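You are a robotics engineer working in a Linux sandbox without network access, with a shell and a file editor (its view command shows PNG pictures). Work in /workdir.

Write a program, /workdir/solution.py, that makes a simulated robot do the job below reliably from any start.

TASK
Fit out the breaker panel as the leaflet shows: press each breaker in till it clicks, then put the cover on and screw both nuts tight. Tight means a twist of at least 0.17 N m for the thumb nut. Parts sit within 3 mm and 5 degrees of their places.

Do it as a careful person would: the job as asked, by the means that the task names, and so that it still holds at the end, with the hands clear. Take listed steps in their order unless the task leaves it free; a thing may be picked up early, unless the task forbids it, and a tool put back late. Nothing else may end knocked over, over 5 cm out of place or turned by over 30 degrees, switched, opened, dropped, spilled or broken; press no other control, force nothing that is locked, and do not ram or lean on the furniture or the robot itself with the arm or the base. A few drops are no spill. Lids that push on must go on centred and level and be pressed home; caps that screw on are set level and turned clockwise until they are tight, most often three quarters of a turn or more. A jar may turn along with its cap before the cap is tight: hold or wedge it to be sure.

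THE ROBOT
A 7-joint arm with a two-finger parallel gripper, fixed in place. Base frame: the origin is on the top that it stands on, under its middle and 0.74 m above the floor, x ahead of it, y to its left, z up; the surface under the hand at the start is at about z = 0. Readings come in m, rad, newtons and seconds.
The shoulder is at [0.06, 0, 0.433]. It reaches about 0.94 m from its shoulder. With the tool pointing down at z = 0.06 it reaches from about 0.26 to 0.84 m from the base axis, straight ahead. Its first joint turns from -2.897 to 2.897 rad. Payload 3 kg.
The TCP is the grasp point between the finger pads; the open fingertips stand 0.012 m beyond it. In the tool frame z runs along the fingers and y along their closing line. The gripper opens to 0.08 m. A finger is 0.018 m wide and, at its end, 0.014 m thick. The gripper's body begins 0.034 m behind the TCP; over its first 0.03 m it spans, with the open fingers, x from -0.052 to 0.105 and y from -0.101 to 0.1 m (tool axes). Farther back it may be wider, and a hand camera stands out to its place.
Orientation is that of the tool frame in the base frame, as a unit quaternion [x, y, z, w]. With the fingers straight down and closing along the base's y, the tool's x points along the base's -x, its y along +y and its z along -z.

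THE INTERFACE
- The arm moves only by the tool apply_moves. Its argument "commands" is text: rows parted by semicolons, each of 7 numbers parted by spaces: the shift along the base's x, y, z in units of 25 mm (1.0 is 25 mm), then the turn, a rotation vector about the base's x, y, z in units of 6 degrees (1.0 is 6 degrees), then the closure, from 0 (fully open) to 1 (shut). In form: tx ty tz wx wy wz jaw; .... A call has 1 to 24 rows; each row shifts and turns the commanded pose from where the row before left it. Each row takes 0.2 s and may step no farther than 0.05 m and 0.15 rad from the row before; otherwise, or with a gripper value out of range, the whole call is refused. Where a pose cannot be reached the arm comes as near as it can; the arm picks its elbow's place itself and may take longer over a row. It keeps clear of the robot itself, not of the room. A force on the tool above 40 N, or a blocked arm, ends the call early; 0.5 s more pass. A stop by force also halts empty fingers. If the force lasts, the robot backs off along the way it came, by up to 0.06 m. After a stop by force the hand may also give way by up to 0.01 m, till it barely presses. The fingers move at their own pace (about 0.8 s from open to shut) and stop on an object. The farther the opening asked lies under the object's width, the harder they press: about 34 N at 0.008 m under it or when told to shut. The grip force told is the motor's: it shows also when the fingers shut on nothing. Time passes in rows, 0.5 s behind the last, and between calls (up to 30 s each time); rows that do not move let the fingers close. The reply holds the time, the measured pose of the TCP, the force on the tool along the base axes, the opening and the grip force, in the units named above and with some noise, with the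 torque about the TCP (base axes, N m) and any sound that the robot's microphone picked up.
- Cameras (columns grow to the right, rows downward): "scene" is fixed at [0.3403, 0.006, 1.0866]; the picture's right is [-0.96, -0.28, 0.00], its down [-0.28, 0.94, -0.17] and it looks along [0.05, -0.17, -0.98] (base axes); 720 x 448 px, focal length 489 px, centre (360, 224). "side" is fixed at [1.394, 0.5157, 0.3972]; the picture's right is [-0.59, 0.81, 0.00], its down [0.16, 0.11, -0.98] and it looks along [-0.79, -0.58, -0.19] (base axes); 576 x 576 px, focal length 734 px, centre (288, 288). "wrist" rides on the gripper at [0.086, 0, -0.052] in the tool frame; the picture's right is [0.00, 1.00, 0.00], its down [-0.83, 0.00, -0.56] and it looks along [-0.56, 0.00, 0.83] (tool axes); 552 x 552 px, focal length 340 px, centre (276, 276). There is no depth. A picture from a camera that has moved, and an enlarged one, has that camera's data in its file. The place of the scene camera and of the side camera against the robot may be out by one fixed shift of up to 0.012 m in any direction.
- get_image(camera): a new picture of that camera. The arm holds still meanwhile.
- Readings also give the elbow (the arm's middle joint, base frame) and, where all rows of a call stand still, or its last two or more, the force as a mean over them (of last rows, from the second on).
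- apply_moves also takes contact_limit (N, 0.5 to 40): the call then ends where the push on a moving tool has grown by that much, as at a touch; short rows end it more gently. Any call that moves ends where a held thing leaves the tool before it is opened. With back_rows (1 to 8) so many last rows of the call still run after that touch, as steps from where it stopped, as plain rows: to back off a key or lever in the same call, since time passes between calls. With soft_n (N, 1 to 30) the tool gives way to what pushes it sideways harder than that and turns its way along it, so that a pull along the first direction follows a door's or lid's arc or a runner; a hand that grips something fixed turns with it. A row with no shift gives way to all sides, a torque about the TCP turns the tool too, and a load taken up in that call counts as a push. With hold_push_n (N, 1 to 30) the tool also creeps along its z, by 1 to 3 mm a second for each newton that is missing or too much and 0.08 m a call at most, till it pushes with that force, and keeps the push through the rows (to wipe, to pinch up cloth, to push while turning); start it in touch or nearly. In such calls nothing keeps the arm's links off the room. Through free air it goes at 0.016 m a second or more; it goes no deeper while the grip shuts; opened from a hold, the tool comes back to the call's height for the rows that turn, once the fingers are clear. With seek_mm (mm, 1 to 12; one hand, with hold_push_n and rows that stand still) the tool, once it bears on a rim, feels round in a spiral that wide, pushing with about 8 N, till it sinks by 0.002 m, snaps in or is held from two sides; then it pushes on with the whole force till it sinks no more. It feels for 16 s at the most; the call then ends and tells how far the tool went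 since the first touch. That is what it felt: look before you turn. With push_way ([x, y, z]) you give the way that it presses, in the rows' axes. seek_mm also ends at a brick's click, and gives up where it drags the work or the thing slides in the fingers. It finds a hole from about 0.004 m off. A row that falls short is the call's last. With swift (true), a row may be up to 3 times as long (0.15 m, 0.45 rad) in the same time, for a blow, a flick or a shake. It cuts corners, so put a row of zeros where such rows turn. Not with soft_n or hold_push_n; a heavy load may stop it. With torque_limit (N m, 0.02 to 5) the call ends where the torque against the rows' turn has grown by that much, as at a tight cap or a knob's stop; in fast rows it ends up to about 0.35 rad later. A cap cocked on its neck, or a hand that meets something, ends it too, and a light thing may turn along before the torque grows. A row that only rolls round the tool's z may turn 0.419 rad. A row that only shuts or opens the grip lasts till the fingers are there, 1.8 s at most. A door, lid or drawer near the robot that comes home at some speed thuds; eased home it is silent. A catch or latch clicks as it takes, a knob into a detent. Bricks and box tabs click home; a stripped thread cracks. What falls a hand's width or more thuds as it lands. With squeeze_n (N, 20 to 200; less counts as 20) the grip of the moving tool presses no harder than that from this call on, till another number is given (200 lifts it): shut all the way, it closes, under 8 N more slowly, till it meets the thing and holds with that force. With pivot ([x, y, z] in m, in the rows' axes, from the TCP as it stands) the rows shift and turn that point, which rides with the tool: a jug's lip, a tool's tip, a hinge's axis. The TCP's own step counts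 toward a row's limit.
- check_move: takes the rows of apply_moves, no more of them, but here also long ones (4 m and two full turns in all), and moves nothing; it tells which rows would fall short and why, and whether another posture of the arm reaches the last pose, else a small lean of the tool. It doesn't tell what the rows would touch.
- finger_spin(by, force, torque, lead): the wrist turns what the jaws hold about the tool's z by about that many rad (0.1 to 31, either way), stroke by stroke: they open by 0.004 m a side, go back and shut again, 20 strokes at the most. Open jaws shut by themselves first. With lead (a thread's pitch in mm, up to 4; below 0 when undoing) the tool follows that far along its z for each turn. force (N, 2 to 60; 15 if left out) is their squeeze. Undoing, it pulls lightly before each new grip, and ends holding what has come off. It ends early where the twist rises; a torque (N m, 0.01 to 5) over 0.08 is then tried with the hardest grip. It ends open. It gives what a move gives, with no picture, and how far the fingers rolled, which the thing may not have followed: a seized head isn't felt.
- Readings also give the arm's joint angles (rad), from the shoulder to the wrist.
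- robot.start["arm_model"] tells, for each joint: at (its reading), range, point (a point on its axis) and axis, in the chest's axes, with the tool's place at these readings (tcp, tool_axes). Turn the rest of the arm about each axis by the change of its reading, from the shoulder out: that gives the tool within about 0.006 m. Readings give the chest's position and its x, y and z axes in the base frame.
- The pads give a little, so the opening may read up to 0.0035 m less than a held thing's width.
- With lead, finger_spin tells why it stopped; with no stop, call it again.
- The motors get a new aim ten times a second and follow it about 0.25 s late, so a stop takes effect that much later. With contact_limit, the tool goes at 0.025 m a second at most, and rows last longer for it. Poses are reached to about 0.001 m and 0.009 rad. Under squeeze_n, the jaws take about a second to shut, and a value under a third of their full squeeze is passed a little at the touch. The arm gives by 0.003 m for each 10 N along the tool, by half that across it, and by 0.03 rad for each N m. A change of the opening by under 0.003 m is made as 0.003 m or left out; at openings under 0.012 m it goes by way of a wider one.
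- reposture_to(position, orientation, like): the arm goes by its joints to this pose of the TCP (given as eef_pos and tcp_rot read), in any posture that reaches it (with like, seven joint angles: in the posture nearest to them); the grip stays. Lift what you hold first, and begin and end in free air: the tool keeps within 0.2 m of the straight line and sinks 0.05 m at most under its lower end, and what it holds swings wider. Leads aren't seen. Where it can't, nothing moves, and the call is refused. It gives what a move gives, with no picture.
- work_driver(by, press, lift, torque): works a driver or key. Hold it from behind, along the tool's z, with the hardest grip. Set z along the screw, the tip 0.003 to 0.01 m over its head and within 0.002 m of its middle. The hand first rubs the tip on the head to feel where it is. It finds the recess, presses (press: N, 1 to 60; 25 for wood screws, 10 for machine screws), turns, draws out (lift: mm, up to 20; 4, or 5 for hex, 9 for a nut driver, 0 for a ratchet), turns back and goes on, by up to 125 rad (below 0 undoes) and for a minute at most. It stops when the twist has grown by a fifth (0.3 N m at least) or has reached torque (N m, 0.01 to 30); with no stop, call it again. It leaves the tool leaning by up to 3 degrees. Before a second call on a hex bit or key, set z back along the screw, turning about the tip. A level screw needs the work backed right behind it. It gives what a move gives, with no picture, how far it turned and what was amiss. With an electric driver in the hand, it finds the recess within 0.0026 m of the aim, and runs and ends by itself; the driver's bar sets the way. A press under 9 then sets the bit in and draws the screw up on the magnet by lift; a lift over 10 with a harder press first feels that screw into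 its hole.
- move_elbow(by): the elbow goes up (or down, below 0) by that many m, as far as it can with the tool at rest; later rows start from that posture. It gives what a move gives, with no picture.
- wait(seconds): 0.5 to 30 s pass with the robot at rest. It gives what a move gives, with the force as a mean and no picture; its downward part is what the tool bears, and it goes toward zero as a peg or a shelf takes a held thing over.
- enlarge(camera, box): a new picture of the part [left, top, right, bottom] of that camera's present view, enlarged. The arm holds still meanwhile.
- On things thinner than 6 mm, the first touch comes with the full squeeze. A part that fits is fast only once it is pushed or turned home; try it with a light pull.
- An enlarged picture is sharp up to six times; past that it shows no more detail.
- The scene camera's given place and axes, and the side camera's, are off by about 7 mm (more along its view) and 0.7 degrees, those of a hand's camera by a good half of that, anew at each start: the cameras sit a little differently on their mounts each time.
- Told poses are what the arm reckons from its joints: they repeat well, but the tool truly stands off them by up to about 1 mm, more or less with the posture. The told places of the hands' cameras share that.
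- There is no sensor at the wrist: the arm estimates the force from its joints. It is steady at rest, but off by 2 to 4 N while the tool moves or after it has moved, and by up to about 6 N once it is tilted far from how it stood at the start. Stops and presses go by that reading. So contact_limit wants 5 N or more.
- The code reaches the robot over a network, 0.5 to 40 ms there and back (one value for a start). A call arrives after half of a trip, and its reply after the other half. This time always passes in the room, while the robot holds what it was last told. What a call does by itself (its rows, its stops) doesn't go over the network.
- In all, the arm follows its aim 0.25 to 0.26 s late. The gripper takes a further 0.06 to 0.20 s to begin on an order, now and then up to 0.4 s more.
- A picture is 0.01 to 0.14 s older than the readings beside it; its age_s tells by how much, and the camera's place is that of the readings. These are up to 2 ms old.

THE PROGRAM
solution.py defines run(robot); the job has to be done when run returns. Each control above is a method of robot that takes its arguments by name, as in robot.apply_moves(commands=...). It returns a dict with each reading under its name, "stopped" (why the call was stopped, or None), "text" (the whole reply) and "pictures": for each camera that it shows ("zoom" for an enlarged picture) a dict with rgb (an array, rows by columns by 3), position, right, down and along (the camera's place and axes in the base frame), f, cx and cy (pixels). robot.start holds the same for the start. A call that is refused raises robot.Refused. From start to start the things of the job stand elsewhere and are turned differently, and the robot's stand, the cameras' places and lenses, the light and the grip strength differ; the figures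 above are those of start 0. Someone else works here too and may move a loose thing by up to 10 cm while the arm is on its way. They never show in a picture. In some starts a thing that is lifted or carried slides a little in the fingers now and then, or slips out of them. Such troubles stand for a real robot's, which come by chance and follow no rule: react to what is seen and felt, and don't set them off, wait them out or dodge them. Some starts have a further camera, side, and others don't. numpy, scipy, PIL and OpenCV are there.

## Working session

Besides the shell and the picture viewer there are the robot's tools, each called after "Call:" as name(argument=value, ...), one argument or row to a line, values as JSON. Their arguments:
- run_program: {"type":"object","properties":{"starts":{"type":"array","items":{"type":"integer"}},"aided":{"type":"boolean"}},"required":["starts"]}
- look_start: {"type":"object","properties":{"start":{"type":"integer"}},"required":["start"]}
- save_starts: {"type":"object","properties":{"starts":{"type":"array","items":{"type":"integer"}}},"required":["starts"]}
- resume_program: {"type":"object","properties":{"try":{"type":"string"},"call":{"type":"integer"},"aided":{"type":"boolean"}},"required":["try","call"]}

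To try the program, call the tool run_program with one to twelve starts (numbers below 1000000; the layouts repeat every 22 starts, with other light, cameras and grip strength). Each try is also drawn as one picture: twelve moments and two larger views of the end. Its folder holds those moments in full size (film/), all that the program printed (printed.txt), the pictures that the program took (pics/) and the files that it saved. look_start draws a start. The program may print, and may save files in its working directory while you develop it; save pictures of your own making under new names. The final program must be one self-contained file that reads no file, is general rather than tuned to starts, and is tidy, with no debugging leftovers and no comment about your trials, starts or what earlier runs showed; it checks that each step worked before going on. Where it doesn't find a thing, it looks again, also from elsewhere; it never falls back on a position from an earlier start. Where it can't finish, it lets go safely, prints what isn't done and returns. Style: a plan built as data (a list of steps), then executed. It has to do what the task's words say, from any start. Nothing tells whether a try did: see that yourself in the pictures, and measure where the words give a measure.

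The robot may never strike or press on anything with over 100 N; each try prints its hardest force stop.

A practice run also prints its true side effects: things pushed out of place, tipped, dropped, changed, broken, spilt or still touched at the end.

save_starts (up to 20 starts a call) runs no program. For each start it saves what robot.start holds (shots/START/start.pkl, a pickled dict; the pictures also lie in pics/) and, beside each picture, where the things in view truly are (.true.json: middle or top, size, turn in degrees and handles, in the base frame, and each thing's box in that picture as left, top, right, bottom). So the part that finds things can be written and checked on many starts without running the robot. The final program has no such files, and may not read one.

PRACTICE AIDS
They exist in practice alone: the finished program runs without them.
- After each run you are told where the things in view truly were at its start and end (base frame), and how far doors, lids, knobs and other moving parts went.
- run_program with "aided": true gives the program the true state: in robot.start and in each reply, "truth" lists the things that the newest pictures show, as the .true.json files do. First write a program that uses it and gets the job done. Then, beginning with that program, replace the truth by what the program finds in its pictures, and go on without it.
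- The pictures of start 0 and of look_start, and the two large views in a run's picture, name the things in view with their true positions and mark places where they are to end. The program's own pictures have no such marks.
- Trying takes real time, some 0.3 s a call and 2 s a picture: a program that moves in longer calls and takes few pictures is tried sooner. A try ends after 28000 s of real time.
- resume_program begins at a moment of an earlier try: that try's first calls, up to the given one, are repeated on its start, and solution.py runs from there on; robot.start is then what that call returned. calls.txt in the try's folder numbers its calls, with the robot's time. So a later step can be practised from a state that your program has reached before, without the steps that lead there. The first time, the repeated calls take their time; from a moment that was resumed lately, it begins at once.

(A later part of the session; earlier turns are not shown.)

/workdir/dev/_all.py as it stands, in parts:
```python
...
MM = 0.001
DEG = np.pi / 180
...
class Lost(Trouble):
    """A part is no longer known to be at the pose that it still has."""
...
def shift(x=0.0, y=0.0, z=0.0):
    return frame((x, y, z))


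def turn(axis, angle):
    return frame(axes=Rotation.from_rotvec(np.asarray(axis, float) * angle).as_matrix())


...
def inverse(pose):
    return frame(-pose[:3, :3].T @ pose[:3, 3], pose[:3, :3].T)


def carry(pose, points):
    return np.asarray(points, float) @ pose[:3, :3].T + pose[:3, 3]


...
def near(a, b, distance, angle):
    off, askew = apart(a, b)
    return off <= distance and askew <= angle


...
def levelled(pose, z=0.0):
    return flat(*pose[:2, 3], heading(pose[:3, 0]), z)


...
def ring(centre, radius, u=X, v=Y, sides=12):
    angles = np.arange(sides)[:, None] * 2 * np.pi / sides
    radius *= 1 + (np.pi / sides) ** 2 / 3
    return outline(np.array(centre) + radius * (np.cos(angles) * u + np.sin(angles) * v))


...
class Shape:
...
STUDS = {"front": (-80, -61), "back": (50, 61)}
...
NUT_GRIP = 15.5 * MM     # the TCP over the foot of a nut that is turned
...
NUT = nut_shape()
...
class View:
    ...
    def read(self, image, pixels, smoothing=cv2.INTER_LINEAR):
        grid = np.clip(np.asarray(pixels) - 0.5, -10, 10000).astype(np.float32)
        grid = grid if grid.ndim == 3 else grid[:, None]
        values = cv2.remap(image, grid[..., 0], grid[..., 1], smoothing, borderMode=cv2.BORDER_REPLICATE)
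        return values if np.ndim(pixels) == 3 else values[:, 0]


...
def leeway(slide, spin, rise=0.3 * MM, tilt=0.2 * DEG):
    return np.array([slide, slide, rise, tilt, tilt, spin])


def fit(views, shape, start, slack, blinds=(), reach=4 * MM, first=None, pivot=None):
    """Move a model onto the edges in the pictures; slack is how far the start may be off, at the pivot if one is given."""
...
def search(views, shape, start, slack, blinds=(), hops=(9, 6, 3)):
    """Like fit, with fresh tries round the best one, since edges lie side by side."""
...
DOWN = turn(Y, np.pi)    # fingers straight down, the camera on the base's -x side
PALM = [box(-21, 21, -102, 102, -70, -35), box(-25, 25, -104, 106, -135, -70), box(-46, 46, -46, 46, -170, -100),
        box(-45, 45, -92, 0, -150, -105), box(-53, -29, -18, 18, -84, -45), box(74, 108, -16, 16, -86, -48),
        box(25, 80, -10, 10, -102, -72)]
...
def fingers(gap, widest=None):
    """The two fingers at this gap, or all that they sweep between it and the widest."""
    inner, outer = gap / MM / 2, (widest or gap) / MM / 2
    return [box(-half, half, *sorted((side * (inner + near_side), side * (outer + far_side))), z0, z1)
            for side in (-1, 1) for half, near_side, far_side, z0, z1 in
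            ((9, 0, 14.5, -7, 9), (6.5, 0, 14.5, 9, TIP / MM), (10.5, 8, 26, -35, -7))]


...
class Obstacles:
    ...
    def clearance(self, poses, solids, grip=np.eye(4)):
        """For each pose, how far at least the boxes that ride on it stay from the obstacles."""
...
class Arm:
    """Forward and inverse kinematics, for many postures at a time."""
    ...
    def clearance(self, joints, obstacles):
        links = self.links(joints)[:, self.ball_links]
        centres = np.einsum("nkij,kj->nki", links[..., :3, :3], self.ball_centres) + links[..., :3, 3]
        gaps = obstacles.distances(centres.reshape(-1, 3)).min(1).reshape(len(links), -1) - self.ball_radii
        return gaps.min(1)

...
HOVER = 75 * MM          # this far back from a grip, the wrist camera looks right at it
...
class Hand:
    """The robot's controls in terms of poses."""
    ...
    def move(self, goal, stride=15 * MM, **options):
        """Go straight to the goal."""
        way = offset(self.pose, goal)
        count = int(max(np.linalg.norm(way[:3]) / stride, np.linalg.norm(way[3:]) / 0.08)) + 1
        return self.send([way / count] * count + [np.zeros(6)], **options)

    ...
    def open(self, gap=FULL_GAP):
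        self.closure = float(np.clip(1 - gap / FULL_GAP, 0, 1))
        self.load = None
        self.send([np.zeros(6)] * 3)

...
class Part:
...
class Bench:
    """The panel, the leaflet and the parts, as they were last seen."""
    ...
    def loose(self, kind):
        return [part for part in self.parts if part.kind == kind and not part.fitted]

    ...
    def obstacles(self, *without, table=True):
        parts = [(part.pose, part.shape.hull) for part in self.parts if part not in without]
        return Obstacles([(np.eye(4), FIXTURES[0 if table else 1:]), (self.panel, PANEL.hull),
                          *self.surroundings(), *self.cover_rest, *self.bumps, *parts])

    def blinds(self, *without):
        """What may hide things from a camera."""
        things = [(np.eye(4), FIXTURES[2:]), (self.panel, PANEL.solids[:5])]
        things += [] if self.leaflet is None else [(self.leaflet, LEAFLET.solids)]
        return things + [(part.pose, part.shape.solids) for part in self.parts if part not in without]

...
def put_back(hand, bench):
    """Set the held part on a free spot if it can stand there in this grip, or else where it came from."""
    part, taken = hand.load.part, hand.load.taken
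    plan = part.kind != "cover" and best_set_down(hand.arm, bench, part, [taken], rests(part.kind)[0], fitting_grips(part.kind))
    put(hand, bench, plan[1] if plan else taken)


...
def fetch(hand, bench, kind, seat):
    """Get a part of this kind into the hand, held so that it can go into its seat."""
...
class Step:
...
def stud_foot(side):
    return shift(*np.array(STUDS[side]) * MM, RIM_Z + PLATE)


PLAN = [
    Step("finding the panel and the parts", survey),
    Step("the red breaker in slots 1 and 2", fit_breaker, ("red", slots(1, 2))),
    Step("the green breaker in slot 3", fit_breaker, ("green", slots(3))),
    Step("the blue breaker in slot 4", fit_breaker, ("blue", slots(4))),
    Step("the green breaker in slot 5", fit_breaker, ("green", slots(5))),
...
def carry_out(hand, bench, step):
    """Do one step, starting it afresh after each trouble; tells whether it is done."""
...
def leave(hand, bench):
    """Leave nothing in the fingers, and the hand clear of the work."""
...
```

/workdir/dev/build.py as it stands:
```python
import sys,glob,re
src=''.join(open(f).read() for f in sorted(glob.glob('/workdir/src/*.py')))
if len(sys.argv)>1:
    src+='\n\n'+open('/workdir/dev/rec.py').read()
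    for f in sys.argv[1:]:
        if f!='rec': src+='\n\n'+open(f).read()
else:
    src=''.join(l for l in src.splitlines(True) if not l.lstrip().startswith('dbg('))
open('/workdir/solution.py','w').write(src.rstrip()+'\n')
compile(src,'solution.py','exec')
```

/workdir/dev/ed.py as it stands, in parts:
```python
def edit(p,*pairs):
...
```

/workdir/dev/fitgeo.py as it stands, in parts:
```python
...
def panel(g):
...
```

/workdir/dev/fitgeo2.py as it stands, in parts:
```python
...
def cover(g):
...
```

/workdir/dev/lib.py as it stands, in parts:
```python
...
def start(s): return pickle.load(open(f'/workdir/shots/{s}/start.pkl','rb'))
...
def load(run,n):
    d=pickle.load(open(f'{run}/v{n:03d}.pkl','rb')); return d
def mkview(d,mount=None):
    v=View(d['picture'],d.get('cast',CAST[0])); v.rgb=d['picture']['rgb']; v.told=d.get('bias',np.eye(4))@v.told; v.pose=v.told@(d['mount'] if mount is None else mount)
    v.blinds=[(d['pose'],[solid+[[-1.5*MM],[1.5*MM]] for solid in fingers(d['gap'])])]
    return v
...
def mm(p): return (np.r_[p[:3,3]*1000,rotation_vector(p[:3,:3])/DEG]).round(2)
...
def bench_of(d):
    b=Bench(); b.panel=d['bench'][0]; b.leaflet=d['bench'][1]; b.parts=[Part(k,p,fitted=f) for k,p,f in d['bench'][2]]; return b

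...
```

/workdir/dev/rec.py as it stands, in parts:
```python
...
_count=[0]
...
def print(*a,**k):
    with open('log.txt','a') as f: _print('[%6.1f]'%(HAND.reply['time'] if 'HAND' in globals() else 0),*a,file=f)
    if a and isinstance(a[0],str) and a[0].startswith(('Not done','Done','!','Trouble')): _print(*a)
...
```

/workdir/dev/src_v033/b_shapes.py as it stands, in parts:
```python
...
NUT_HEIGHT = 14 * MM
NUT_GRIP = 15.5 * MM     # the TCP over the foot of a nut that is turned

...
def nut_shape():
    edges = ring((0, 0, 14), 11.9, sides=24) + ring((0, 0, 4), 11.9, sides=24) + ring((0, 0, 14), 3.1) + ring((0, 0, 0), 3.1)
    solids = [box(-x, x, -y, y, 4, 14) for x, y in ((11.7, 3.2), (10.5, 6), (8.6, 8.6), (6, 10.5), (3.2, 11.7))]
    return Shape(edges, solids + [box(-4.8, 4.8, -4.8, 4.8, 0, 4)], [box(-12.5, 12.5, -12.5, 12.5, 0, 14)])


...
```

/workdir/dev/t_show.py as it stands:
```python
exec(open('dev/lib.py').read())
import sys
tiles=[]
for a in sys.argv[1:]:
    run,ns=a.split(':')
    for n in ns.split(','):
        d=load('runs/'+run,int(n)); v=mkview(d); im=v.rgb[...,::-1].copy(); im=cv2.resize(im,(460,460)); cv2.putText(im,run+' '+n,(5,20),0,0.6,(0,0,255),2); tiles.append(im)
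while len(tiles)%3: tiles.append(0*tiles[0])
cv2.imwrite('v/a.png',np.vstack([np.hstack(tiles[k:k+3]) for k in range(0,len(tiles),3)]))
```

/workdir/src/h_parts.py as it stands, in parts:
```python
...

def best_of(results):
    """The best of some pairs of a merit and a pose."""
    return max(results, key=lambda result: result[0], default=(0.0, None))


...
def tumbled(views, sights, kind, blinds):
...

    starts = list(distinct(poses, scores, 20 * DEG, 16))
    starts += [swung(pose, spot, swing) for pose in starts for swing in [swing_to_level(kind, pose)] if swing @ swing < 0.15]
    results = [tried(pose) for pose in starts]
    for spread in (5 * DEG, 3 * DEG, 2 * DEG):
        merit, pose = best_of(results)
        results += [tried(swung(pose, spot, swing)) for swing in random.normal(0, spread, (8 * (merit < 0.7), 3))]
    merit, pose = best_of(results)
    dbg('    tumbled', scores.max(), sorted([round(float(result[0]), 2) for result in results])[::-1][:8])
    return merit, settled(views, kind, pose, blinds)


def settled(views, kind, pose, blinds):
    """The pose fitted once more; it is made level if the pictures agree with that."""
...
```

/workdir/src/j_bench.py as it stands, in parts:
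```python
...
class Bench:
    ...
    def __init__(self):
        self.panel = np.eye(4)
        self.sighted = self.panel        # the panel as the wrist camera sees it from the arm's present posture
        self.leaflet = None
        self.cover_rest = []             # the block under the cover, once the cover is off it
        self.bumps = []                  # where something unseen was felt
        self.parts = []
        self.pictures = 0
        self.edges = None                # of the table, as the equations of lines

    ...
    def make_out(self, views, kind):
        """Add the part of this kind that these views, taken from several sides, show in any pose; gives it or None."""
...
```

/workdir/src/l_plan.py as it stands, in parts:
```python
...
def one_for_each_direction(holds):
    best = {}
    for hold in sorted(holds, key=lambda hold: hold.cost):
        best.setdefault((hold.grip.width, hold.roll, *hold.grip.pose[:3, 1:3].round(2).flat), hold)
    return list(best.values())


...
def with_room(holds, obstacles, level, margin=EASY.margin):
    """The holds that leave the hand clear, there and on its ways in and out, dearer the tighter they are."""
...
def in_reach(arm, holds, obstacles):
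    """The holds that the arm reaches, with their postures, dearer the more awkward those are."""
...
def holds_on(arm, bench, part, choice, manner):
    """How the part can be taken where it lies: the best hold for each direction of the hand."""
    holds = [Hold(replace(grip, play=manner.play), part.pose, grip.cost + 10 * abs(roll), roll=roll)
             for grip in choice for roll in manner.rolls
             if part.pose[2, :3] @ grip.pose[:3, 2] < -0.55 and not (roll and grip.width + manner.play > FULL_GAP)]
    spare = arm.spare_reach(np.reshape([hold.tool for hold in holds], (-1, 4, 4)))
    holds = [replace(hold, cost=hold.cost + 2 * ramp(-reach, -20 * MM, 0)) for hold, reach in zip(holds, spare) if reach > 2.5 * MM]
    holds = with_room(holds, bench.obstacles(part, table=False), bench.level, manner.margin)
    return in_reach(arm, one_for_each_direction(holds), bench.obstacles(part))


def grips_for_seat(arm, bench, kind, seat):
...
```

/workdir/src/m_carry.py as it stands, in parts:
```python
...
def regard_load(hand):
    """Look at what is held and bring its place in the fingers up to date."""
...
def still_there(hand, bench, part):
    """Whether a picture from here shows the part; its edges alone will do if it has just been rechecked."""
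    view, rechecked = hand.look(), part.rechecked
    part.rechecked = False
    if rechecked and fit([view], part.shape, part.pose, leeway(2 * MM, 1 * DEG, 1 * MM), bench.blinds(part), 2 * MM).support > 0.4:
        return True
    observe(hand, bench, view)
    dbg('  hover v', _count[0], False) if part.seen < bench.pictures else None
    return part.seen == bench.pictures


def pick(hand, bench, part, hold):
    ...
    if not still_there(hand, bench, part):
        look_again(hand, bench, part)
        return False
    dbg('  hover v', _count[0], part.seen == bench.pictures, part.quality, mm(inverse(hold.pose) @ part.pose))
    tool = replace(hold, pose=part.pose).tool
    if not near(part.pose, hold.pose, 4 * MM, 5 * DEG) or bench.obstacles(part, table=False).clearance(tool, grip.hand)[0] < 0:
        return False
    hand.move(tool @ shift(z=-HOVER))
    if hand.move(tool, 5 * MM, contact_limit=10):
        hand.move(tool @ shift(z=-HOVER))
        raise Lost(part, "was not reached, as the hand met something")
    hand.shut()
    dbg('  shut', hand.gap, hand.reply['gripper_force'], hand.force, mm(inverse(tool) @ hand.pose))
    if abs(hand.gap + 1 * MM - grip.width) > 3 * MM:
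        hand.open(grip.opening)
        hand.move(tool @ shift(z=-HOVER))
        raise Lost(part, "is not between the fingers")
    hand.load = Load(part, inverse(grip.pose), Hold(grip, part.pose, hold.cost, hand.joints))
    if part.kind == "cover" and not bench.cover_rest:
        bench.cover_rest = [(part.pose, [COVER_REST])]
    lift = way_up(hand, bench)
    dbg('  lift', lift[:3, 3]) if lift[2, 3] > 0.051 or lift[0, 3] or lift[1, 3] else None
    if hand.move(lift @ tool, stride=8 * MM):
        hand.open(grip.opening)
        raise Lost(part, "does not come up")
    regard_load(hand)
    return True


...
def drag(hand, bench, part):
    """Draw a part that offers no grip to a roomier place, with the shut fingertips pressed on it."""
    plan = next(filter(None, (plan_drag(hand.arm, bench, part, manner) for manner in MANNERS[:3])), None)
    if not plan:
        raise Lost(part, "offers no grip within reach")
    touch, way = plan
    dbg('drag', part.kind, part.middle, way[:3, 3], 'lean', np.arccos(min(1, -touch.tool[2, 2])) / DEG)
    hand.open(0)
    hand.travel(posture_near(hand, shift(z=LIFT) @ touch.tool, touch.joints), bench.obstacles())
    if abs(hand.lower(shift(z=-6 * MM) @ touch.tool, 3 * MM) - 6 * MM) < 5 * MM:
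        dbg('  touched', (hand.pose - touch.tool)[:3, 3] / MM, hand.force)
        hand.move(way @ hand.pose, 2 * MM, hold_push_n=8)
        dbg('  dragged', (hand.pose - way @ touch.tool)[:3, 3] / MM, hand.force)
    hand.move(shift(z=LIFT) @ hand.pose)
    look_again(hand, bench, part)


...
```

View /workdir/v/b.png

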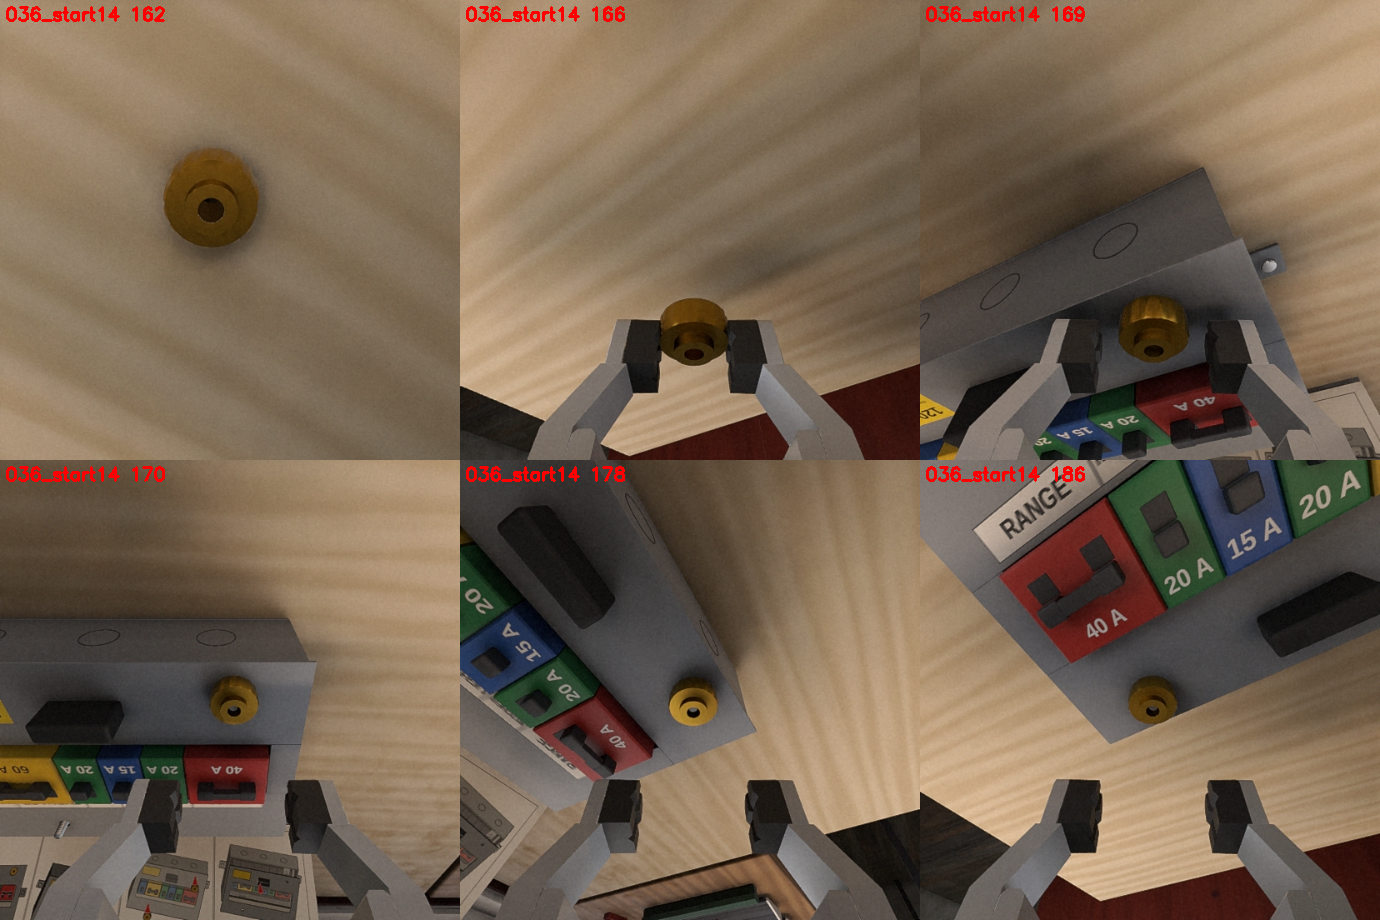

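```bash
cd /workdir && cat dev/w.py | head -40; cat > dev/t_nb.py <<'E'
exec(open('dev/lib.py').read())
for s,n,p in ((3,211,None),(5,244,None)):
    d=load(f'runs/036_start{s}',n); b=bench_of(d); arm=Arm(start(s))
    import re
    L=[l for l in open(f'runs/036_start{s}/log.txt') if 'made out nut' in l][-1]; print(L.strip())
    c=np.array([float(x) for x in re.findall(r'True \[(.*?)\]|False \[(.*?)\]',L)[0][0].split()]) 
    b.parts=[q for q in b.parts if q.fitted]
    nut=Part('nut',shift(c[0],c[1],b.level)); b.parts.append(nut)
    print('nut in panel',carry(inverse(b.panel),c),'leaflet',mm(inverse(b.panel)@b.leaflet), 'nut in leaflet',carry(inverse(b.leaflet),c))
    things=b.obstacles(nut,table=False)
    for back,hand in ((5.5,PALM+fingers(.0242,.035)),(10,PALM+fingers(.0242,.035)),(17,PALM+fingers(0))):
        ways=[(yaw,lean,roll) for yaw in range(0,360,5) for lean in range(-45,46,5) for roll in range(-20,21,10)]
        T=np.array([levelled(b.panel)@shift(*carry(inverse(b.panel),c)[:2],0.009)@turn(Z,y*DEG)@turn(Y,l*DEG)@turn(X,r*DEG)@shift(z=back*MM)@DOWN for y,l,r in ways])
        cl=things.clearance(T,hand)
        for k in np.argsort(-cl)[:4]: print(back,ways[k],round(cl[k]*1000,1))
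E
python3 dev/t_nb.py; python3 dev/t_show.py 036_start3:205,207,209 036_start5:238,240,242
```

```text
exec(open('/workdir/dev/lib.py').read())
import sys
W=pickle.load(open('dev/worlds.pkl','rb'))
E=pickle.load(open('dev/edges.pkl','rb'))
def lean(h): return np.degrees(np.arccos(min(1,-h.tool[2,2])))
def kind_of(step): return step.details[0] if len(step.details)==2 else 'cover' if step.action is fit_cover else 'nut'
def world(s,upto):
    pan,leaf,parts=W[s]; b=Bench(); b.panel=pan; b.leaflet=leaf; b.parts=[Part(k,p) for k,p in parts]; arm=Arm(start(s))
    b.edges=E[s]
    for step in PLAN[1:upto]:
        L=b.loose(kind_of(step))
        if L: L[0].pose=pan@step.details[-1]; L[0].fitted=True
    return arm,b,b.loose(kind_of(PLAN[upto]))[0]
def plot(b,extra=(),name='v/a.png',pts=()):
    im=np.full((700,900,3),255,np.uint8); back=inverse(b.panel)
    def px(p): q=carry(back,p); return np.c_[450+q[...,0]*1000,330-q[...,1]*1000].astype(np.int32)
    for pose,solids,c in [(np.eye(4),FIXTURES[2:4],(90,90,90)),(b.panel,PANEL.hull,(0,0,0)),(b.leaflet,LEAFLET.solids,(200,150,0))]+[(p.pose,p.shape.hull,dict(red=(0,0,255),green=(0,160,0),blue=(255,0,0),yellow=(0,200,220),nut=(0,120,200),cover=(128,128,128))[p.kind]) for p in b.parts]+list(extra):
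        for s in solids: cv2.polylines(im,[cv2.convexHull(px(carry(pose,corners(s))))],True,c,1)
    for r in (.3,.5,.7,.85): cv2.circle(im,tuple(int(x) for x in px(np.array([[.06,0,0]]))[0]),int(r*1000),(220,220,220),1)
    for p in pts: cv2.circle(im,tuple(int(x) for x in px(np.array([p]))[0]),3,(255,0,255),-1)
    return im
[1889.5]    made out nut 0.921 True [ 0.3001 -0.4487  0.0062] 0.001
nut in panel [0.001 0.153 0.006] leaflet [-13.   165.82   3.51  59.96  -0.61  -0.82] nut in leaflet [ 0.014 -0.004  0.012]
5.5 (270, 25, 0) -9.1
5.5 (290, 25, 0) -9.7
5.5 (265, 25, 0) -9.8
5.5 (250, 25, 0) -9.8
10 (110, 0, -10) -7.5
10 (70, 0, 10) -7.8
10 (105, 0, -10) -8.1
10 (75, 0, 10) -8.3
17 (75, 0, 20) -3.4
17 (70, 0, 20) -3.4
17 (110, 0, -20) -3.4
17 (105, 0, -20) -3.4
[2164.9]    made out nut 0.84 False [ 0.6014 -0.0038  0.0034] 0.001Traceback (most recent call last):
  File "/workdir/dev/t_nb.py", line 8, in <module>
    nut=Part('nut',shift(c[0],c[1],b.level)); b.parts.append(nut)
                         ~^^^
IndexError: index 0 is out of bounds for axis 0 with size 0
```

View /workdir/v/a.png

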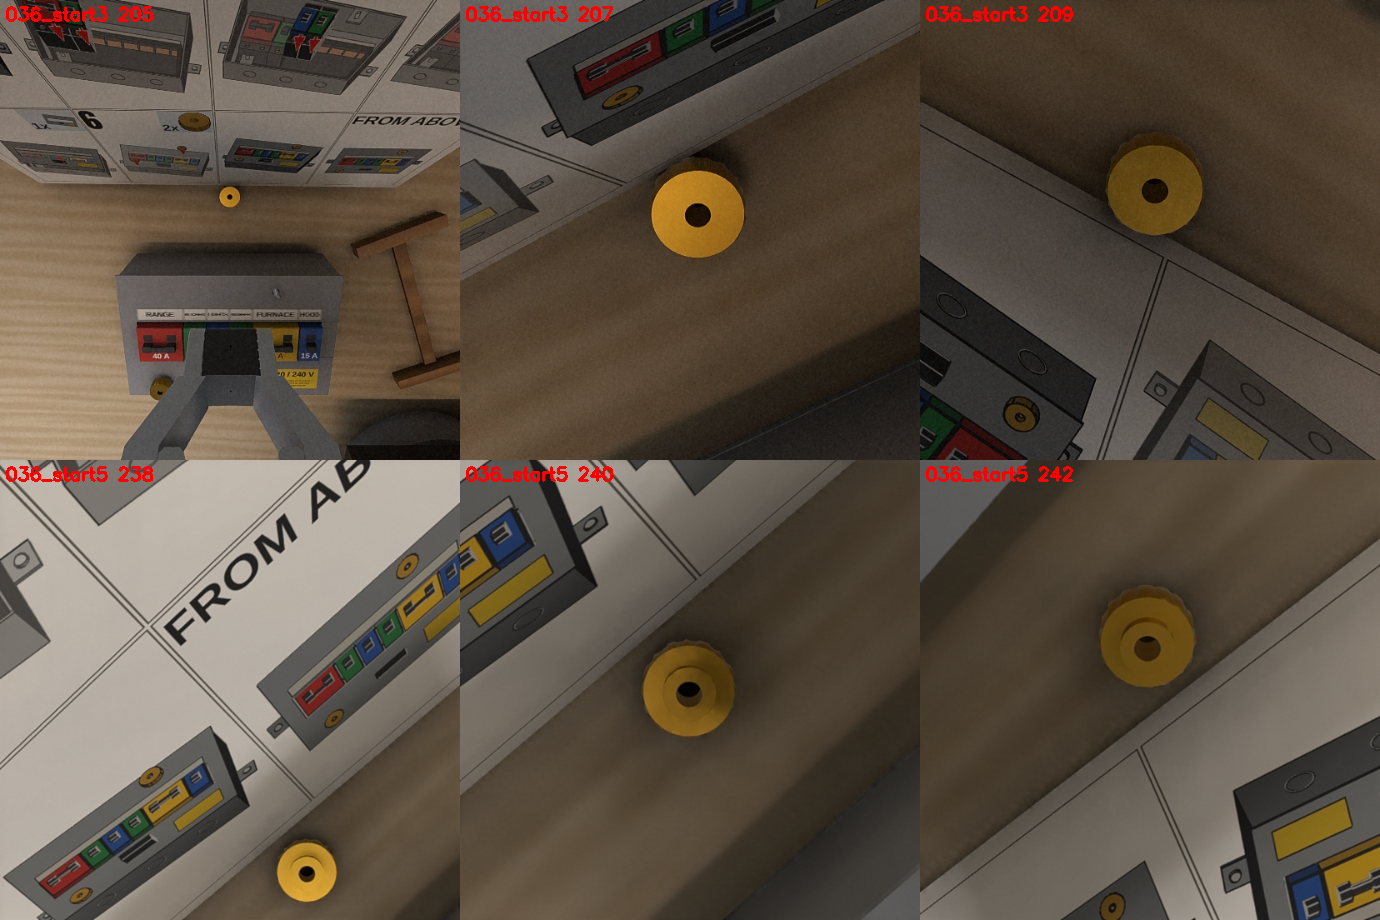

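```bash
cd /workdir && for f in runs/0{2,3}*_start*/log.txt; do if ! grep -q FORCED $f; then grep -H -A6 "nut part has fallen" $f | grep "fallen\|made out\|pick nut" | cut -c1-200; fi; done | head -50; echo; grep -H "made out nut" runs/03[56]*/log.txt | cut -c1-160; ls runs/*/log.txt | wc -l
```

```text
runs/025_start2/log.txt:[1221.0] Trouble with the back nut: the nut part has fallen.
runs/025_start2/log.txt-[1224.0] pick nut w 0.024 lean 20.017 cost 1.579 play 0.014 roll 0.0 at [ 0.4521 -0.2677  0.0068]
runs/033_start11/log.txt:[ 920.7] Trouble with the front nut: the nut part has fallen.
runs/033_start11/log.txt-[ 940.6]    made out nut 0.918 True [0.3931 0.4089 0.0073] 0.001
runs/033_start11/log.txt-[ 940.6] pick nut w 0.024 lean 10.001 cost 0.618 play 0.014 roll 0.0 at [0.3931 0.4089 0.0073] 
runs/033_start11/log.txt:[ 981.0] Trouble with the front nut: the nut part has fallen.
runs/033_start11/log.txt-[1000.8]    made out nut 0.906 True [0.3262 0.4397 0.0078] 0.002
runs/033_start11/log.txt-[1000.8] pick nut w 0.024 lean 0.002 cost 0.328 play 0.014 roll 0.0 at [0.3262 0.4397 0.0078] 
runs/034_start6/log.txt:[1348.6] Trouble with the back nut: the nut part has fallen.
runs/034_start6/log.txt-[1371.9]    made out nut 0.901 True [0.3934 0.2764 0.0067] 0.001
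runs/034_start6/log.txt-[1371.9] pick nut w 0.024 lean 0.001 cost 0.396 play 0.014 roll 0.0 at [0.3934 0.2764 0.0067] 

runs/035_start0/log.txt:[1248.0]    made out nut 0.837 False [ 0.4302 -0.2337  0.0812] 0.005
runs/035_start0/log.txt:[1482.6]    made out nut 0.893 False [ 0.3004 -0.3557  0.0817] 0.006
runs/035_start1/log.txt:[1277.6]    made out nut 0.846 True [0.6254 0.37   0.0061] 0.003
runs/035_start1/log.txt:[1576.8]    made out nut 0.774 False [0.6053 0.1021 0.0812] 0.001
runs/036_start10/log.txt:[1177.6]    made out nut 0.915 False [0.5415 0.2299 0.0767] 0.002
runs/036_start10/log.txt:[1438.8]    made out nut 0.839 False [0.5348 0.0315 0.0822] 0.003
runs/036_start12/log.txt:[1833.4]    made out nut 0.82 False [0.2266 0.5476 0.0818] 89.942
runs/036_start12/log.txt:[1853.7]    made out nut 0.8 False [0.2265 0.5474 0.0821] 90.28
runs/036_start12/log.txt:[1872.8]    made out nut 0.707 False [0.2266 0.5476 0.0817] 90.035
runs/036_start12/log.txt:[1930.0]    made out nut 0.819 True [0.0712 0.5581 0.0072] 0.001
runs/036_start12/log.txt:[2239.0]    made out nut 0.797 True [0.2041 0.3942 0.0071] 0.001
runs/036_start12/log.txt:[2279.9]    made out nut 0.794 True [0.2042 0.3943 0.0074] 0.001
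runs/036_start14/log.txt:[1348.6]    made out nut 0.83 False [ 0.4981 -0.0629  0.0045] 0.001
runs/036_start14/log.txt:[1442.4]    made out nut 0.788 False [ 0.4295 -0.2335  0.0731] 0.002
runs/036_start14/log.txt:[1466.6]    made out nut 0.79 False [ 0.4299 -0.2336  0.0729] 0.001
runs/036_start3/log.txt:[1477.9]    made out nut 0.833 False [ 0.4065 -0.2561  0.0751] 0.004
runs/036_start3/log.txt:[1753.8]    made out nut 0.936 True [ 0.3001 -0.4489  0.0056] 0.003
runs/036_start3/log.txt:[1802.6]    made out nut 0.918 True [ 0.3002 -0.4487  0.0059] 0.001
runs/036_start3/log.txt:[1847.0]    made out nut 0.92 True [ 0.3001 -0.4488  0.0061] 0.002
runs/036_start3/log.txt:[1889.5]    made out nut 0.921 True [ 0.3001 -0.4487  0.0062] 0.001
runs/036_start5/log.txt:[1788.1]    made out nut 0.914 True [0.522  0.2446 0.0073] 0.001
runs/036_start5/log.txt:[2079.8]    made out nut 0.534 False [ 0.6013 -0.0052  0.0091] 149.607
runs/036_start5/log.txt:[2103.6]    made out nut 0.861 False [ 0.6012 -0.0041  0.0041] 0.001
runs/036_start5/log.txt:[2133.0]    made out nut 0.852 False [ 0.6011 -0.0038  0.0042] 0.001
runs/036_start5/log.txt:[2164.9]    made out nut 0.84 False [ 0.6014 -0.0038  0.0034] 0.001
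85
```

```bash
cd /workdir && cat > dev/t_collar.py <<'E'
exec(open('dev/lib.py').read())
def nshape(r):
    e=ring((0, 0, 14), 11.9, sides=24) + ring((0, 0, 4), 11.9, sides=24) + ring((0, 0, 14), 3.1) + ring((0, 0, 0), 3.1)
    if r: e+=ring((0,0,0),r,sides=16)+ring((0,0,4),r,sides=16)
    return Shape(e,NUT.solids,NUT.hull)
FL=shift(z=18*MM)@turn(X,np.pi)
cases=[('036_start14',(162,163,164),(0.4981,-0.0629,0.0045)),('036_start5',(240,242,244),(0.6014,-0.0038,0.0034)),('036_start3',(207,209,211),(0.3001,-0.4487,0.0062))]
for run,ns,c in cases:
    V=[mkview(load('runs/'+run,n)) for n in ns]
    print(run,[round(v.focal) for v in V])
    up=shift(c[0],c[1],c[2]-0.007)
    for r in (0,6,6.5,6.8,7,7.3,7.6):
        sh=nshape(r); out=[]
        for p in (up,up@FL):
            f=fit(V,sh,p,leeway(3*MM,1e-3,3*MM),(),2*MM); out+= [round(f.support,3),f.points,round(f.pose[2,3]*1000,1)]
        print(r,out)
E
python3 dev/t_collar.py
```

```text
036_start14 [1153, 340, 1146]
0 [np.float32(0.85), 292, np.float64(-3.0), np.float32(0.95), 292, np.float64(15.0)]
6 [np.float32(0.85), 292, np.float64(-3.0), np.float32(0.735), 430, np.float64(15.0)]
6.5 [np.float32(0.85), 292, np.float64(-3.0), np.float32(0.819), 448, np.float64(15.0)]
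6.8 [np.float32(0.85), 292, np.float64(-3.0), np.float32(0.85), 485, np.float64(14.9)]
7 [np.float32(0.85), 292, np.float64(-3.0), np.float32(0.835), 507, np.float64(15.1)]
7.3 [np.float32(0.85), 292, np.float64(-3.0), np.float32(0.751), 514, np.float64(15.2)]
7.6 [np.float32(0.85), 292, np.float64(-3.0), np.float32(0.709), 514, np.float64(15.0)]
036_start5 [1139, 1132, 1139]
0 [np.float32(0.869), 366, np.float64(-3.6), np.float32(0.947), 366, np.float64(14.4)]
6 [np.float32(0.869), 366, np.float64(-3.6), np.float32(0.678), 543, np.float64(14.4)]
6.5 [np.float32(0.869), 366, np.float64(-3.6), np.float32(0.727), 561, np.float64(14.0)]
6.8 [np.float32(0.869), 366, np.float64(-3.6), np.float32(0.784), 639, np.float64(14.4)]
7 [np.float32(0.869), 366, np.float64(-3.6), np.float32(0.782), 649, np.float64(14.4)]
7.3 [np.float32(0.869), 366, np.float64(-3.6), np.float32(0.72), 654, np.float64(14.7)]
7.6 [np.float32(0.869), 366, np.float64(-3.6), np.float32(0.639), 654, np.float64(14.4)]
036_start3 [1125, 1132, 1132]
0 [np.float32(0.974), 365, np.float64(-0.8), np.float32(0.925), 365, np.float64(17.2)]
6 [np.float32(0.974), 365, np.float64(-0.8), np.float32(0.7), 529, np.float64(17.2)]
6.5 [np.float32(0.974), 365, np.float64(-0.8), np.float32(0.653), 573, np.float64(17.2)]
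6.8 [np.float32(0.974), 365, np.float64(-0.8), np.float32(0.605), 630, np.float64(17.2)]
7 [np.float32(0.974), 365, np.float64(-0.8), np.float32(0.598), 643, np.float64(17.2)]
7.3 [np.float32(0.974), 365, np.float64(-0.8), np.float32(0.596), 650, np.float64(17.2)]
7.6 [np.float32(0.974), 365, np.float64(-0.8), np.float32(0.6), 650, np.float64(17.2)]
```

```bash
cd /workdir && cp -r src dev/src_v036 && cat dev/ed.py && cat > /tmp/e1.py <<'E'
exec(open('dev/ed.py').read())
edit('b_shapes.py',
("""    edges = ring((0, 0, 14), 11.9, sides=24) + ring((0, 0, 4), 11.9, sides=24) + ring((0, 0, 14), 3.1) + ring((0, 0, 0), 3.1)
""","""    \"\"\"Origin under the collar, which goes against the cover.\"\"\"
    edges = [edge for z, radius, sides in ((14, 3.1, 12), (14, 11.9, 24), (4, 11.9, 24), (0, 6.85, 16), (0, 3.1, 12))
             for edge in ring((0, 0, z), radius, sides=sides)]
"""),
("NUT_GRIP = 15.5","NUT_FLIP = shift(z=18 * MM) @ turn(X, np.pi)\nNUT_GRIP = 15.5"))
edit('h_parts.py',
("def best_of(results):",'''def upside_down(views, pose, blinds):
    """Whether a nut's collar is on the other side than at this pose."""
    fits = [fit(views, NUT, each, leeway(2 * MM, 1e-3, 2 * MM), blinds, 2 * MM) for each in (pose, pose @ NUT_FLIP)]
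    kept, flipped = (found.points * (found.support - 0.5) for found in fits)
    dbg('    collar', kept, flipped)
    return flipped > kept


def best_of(results):'''))
E
python3 /tmp/e1.py; cat > dev/t_collar2.py <<'E'
exec(open('dev/lib.py').read())
import re,sys
_d=dbg
for f in sorted(glob.glob('runs/03[346]_start*/log.txt')):
    run=os.path.dirname(f); L=open(f).read().split('\n'); out=[]
    for k,l in enumerate(L):
        if 'pick nut' in l:
            m=re.search(r'hover v (\d+)',L[k+1]+L[k+2])
            if not m: continue
            n=int(m[1]); d=load(run,n)
            if d['picture']['f']>400: d=load(run,n-1)
            v=mkview(d); b=bench_of(d); c=np.array([float(x) for x in re.search(r'at \[(.*?)\]',l)[1].split()])
            nut=min([p for p in b.parts if p.kind=='nut'],key=lambda p:np.linalg.norm(p.middle-c))
            dbg=lambda *a: out.append((n,round(float(a[1])),round(float(a[2]))))
            upside_down([v],nut.pose,b.blinds(nut))
    print(run,out)
E
python3 dev/t_collar2.py
```

```text
def edit(p,*pairs):
    p='/workdir/src/'+p; s=open(p).read()
    for a,b in pairs:
        if isinstance(a,tuple):
            i=s.index(a[0]); j=s.index(a[1],i) if a[1] else len(s); s=s[:i]+b+s[j:]
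        else:
            assert s.count(a)==1,(p,a,s.count(a)); s=s.replace(a,b)
    open(p,'w').write(s)
runs/033_start11 [(106, 21, 5), (114, 20, 2), (123, 20, 3), (131, 16, 2), (135, 24, 7)]
runs/033_start12 [(86, 23, 4), (95, 16, 4), (99, 18, 0)]
runs/033_start16 [(89, 23, 9), (97, 17, 7), (101, 23, 7)]
runs/033_start19 [(95, 15, -3), (103, 21, 4), (107, 20, 2)]
runs/033_start20 [(119, 18, 3), (127, 10, -4), (131, 23, 5)]
runs/033_start21 []
runs/034_start10 [(85, 22, 4), (93, 20, 1)]
runs/034_start15 [(103, 16, -3), (111, 24, 14), (115, 24, 6), (124, 17, 7), (128, 15, 1)]
runs/034_start17 [(87, 12, -3), (91, 17, -1), (100, 16, 3), (104, 18, 0)]
runs/034_start18 [(94, 23, 9), (102, 21, 7), (106, 21, 6)]
runs/034_start21 [(90, 16, 0), (99, 20, 3), (103, 19, 1)]
runs/034_start6 [(134, 19, -18), (142, 21, 1), (150, 24, 7)]
runs/036_start10 [(134, 21, 4), (143, 23, 3), (151, 20, 2)]
runs/036_start12 [(231, 22, 0), (254, 12, 1), (264, 20, 2), (273, 16, 3), (277, 14, -6), (290, 8, -1), (298, 10, -1), (302, 17, 3)]
runs/036_start14 [(152, 21, 6), (156, 22, 5), (165, 11, 22)]
runs/036_start3 [(164, 23, 5), (173, 21, 7), (182, 22, 7)]
runs/036_start5 [(58, 12, -2), (192, 20, 2), (201, 16, 1), (209, 11, 0), (213, 23, 4)]
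runs/036_start9 []
```

```bash
cd /workdir && cat > /tmp/e2.py <<'E'
exec(open('dev/ed.py').read())
edit('h_parts.py',
("""    dbg('    tumbled', scores.max(), sorted([round(float(result[0]), 2) for result in results])[::-1][:8])
    return merit, settled(views, kind, pose, blinds)
""","""    dbg('    tumbled', scores.max(), sorted([round(float(result[0]), 2) for result in results])[::-1][:8])
    if kind == "nut" and upside_down(views, pose, blinds):
        pose = pose @ NUT_FLIP
    return merit, settled(views, kind, pose, blinds)
"""),
("""    \"\"\"Whether a nut's collar is on the other side than at this pose.\"\"\"
    fits = [fit(views, NUT, each, leeway(2 * MM, 1e-3, 2 * MM), blinds, 2 * MM) for each in (pose, pose @ NUT_FLIP)]
""","""    \"\"\"Whether a nut's collar is on the other side than at this pose.\"\"\"
    slack = leeway(2 * MM, 2 * DEG, 2 * MM, 2 * DEG)
    fits = [fit(views, NUT, each, slack, blinds, 2 * MM) for each in (pose, pose @ NUT_FLIP)]
"""))
edit('m_carry.py',
("""    dbg('  hover v', _count[0], False) if part.seen < bench.pictures else None
    return part.seen == bench.pictures
""","""    dbg('  hover v', _count[0], False) if part.seen < bench.pictures else None
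    return part.seen == bench.pictures and not (part.kind == "nut" and upside_down([view], part.pose, bench.blinds(part)))
"""),
("""    if hand.move(tool, 5 * MM, contact_limit=10):
        hand.move(tool @ shift(z=-HOVER))
""","""    bench.misses.append(hold.tool)
    if hand.move(tool, 5 * MM, contact_limit=10):
        hand.move(tool @ shift(z=-HOVER))
"""),
("""    if abs(hand.gap + 1 * MM - grip.width) > 3 * MM:
""","""    if not -4 * MM < hand.gap - grip.width < 2 * MM + 25 * MM * abs(hold.roll):
"""),
("""        raise Lost(part, "does not come up")
    regard_load(hand)
""","""        raise Lost(part, "does not come up")
    bench.misses.clear()
    regard_load(hand)
"""),
("""    if not plan:
        raise Lost(part, "offers no grip within reach")
""","""    bench.misses.clear()
    if not plan:
        raise Lost(part, "offers no grip within reach")
"""))
edit('j_bench.py',
("""        self.parts = []
        self.pictures = 0
""","""        self.misses = []                 # poses of the tool at which a grip has just failed
        self.parts = []
        self.pictures = 0
"""))
edit('l_plan.py',
("""    holds = with_room(holds, bench.obstacles(part, table=False), bench.level, manner.margin)
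    return in_reach(arm, one_for_each_direction(holds), bench.obstacles(part))
""","""    holds = with_room(holds, bench.obstacles(part, table=False), bench.level, manner.margin)
    holds = [hold for hold in holds if not any(near(hold.tool, miss, 5 * MM, 8 * DEG) for miss in bench.misses)]
    return in_reach(arm, one_for_each_direction(holds), bench.obstacles(part))
"""))
E
python3 /tmp/e2.py; cat > dev/t_collar3.py <<'E'
exec(open('dev/lib.py').read())
import re,sys
for run,ns in (('036_start14',(160,162,164)),('036_start5',(240,242,244)),('036_start3',(207,209,211)),('036_start12',(235,237,239))):
    D=[load('runs/'+run,n) for n in ns]; V=[mkview(d) for d in D]; print(run,[round(v.focal) for v in V])
    b=bench_of(D[-1]); b.parts=[p for p in b.parts if p.kind!='nut' or p.fitted]
    b.make_out(V,'nut')
# in-hand support, old against new
OLD=Shape(ring((0, 0, 14), 11.9, sides=24) + ring((0, 0, 4), 11.9, sides=24) + ring((0, 0, 14), 3.1) + ring((0, 0, 0), 3.1),NUT.solids,NUT.hull)
for run in ('034_start10','034_start15','034_start17','033_start20'):
    L=open(f'runs/{run}/log.txt').read().split('\n'); out=[]
    for l in L:
        m=re.search(r'nut at (\d+) (\S+) \[(.*?)\]',l)
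        if m:
            d=load('runs/'+run,int(m[1])); v=mkview(d); b=bench_of(d)
            st=min((b.panel@stud_foot(s) for s in STUDS),key=lambda p:np.linalg.norm((p-d['pose'])[:3,3]))
            h=np.clip(d['pose'][2,3]-st[2,3]-NUT_GRIP,0,.005)
            r=[search([v],sh,st@shift(z=h),leeway(1*MM,1e-3,6*MM),(),(3,)) for sh in (OLD,NUT)]
            out.append([(round(float(f.support),2),f.points,round(float((f.pose-st)[2,3])*1000,1)) for f in r])
    print(run,*out,sep='\n   ')
E
python3 dev/t_collar3.py
```

```text
036_start14 [1146, 1153, 1146]
   groups 3 [(3, array([ 0.498, -0.063,  0.008]))]
    tumbled 0.979 [0.83, 0.83, 0.83, 0.83, 0.82, 0.82, 0.82, 0.82]
    collar 135.581 194.207
   made out nut 0.83 False [ 0.498 -0.063  0.008] 179.999
036_start5 [1139, 1132, 1139]
   groups 3 [(3, array([ 0.601, -0.004,  0.007]))]
    tumbled 0.99 [0.84, 0.84, 0.84, 0.84, 0.84, 0.83, 0.83, 0.83]
    collar 136.693 176.154
   made out nut 0.84 False [ 0.601 -0.004  0.007] 179.999
036_start3 [1125, 1132, 1132]
   groups 3 [(3, array([ 0.3  , -0.449,  0.01 ]))]
    tumbled 0.988 [0.92, 0.92, 0.91, 0.91, 0.91, 0.91, 0.91, 0.91]
    collar 171.879 109.64
   made out nut 0.921 True [ 0.3   -0.449  0.006] 0.001
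036_start12 [1167, 1167, 1167]
   groups 3 [(3, array([0.226, 0.547, 0.082]))]
    tumbled 0.947 [0.83, 0.82, 0.82, 0.82, 0.82, 0.82, 0.82, 0.81]
    collar 191.332 64.097
   made out nut 0.827 False [0.227 0.548 0.082] 89.951
034_start10
   [(0.99, 71, 4.5), (0.96, 78, 4.5)]
   [(0.99, 70, 2.4), (0.97, 78, 2.5)]
   [(0.96, 69, 0.7), (0.95, 76, 0.7)]
   [(1.0, 70, 4.7), (0.97, 76, 4.7)]
   [(0.98, 71, 2.4), (0.93, 79, 2.5)]
   [(0.96, 71, 0.5), (0.94, 79, 0.5)]
034_start15
   [(0.93, 70, 5.2), (0.89, 75, 5.3)]
   [(1.0, 67, 2.9), (0.99, 71, 3.0)]
   [(0.94, 67, 1.1), (0.91, 73, 1.1)]
   [(1.0, 69, 0.8), (0.97, 74, 0.8)]
   [(0.94, 68, 4.3), (0.88, 75, 4.3)]
   [(0.92, 70, 2.7), (0.91, 75, 2.7)]
   [(0.94, 69, 0.3), (0.92, 74, 0.3)]
034_start17
   [(0.95, 70, 4.9), (0.9, 76, 4.9)]
   [(0.97, 71, 2.9), (0.95, 77, 2.9)]
   [(0.97, 71, 1.3), (0.94, 78, 1.4)]
   [(0.96, 71, 1.0), (0.93, 77, 1.0)]
   [(0.96, 70, 4.6), (0.91, 77, 4.6)]
   [(1.0, 70, 2.8), (0.96, 77, 2.8)]
   [(0.97, 71, 0.6), (0.94, 78, 0.7)]
033_start20
   [(0.97, 74, 4.9), (0.92, 81, 4.9)]
   [(0.97, 78, 3.1), (0.94, 84, 3.2)]
   [(0.94, 77, 0.6), (0.93, 83, 0.6)]
   [(0.97, 75, 4.4), (0.91, 82, 4.4)]
   [(1.0, 78, 3.0), (0.95, 84, 3.0)]
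   [(0.98, 76, 0.6), (0.96, 83, 0.6)]
```

```bash
cd /workdir && cat > dev/e12.py <<'E'
# test: turn a nut over on purpose, then let the program right it
_ud=upside_down; _inv=[False]
def upside_down(views,pose,blinds): return _ud(views,pose,blinds)!=_inv[0]
def _get(hand,bench):
    fetch(hand,bench,'nut',stud_foot('front')); dbg('GOT NUT',_count[0]); put_back(hand,bench)
ATTEMPTS=4
def run(robot):
    hand,bench=Hand(robot),Bench()
    carry_out(hand,bench,PLAN[0])
    nuts=sorted(bench.loose('nut'),key=lambda p:np.linalg.norm(p.middle-carry(bench.panel,stud_foot('front')[:3,3])))
    nuts[1].fitted=True
    _inv[0]=True; nuts[0].pose=nuts[0].pose@NUT_FLIP; nuts[0].astray=True; nuts[0].rechecked=True
    dbg('PHASE 1',carry_out(hand,bench,Step('invert',_get)))
    _inv[0]=False
    dbg('PHASE 2',carry_out(hand,bench,Step('right',_get)))
    leave(hand,bench)
E
python3 dev/build.py dev/e12.py
```

```text
(no output)
```

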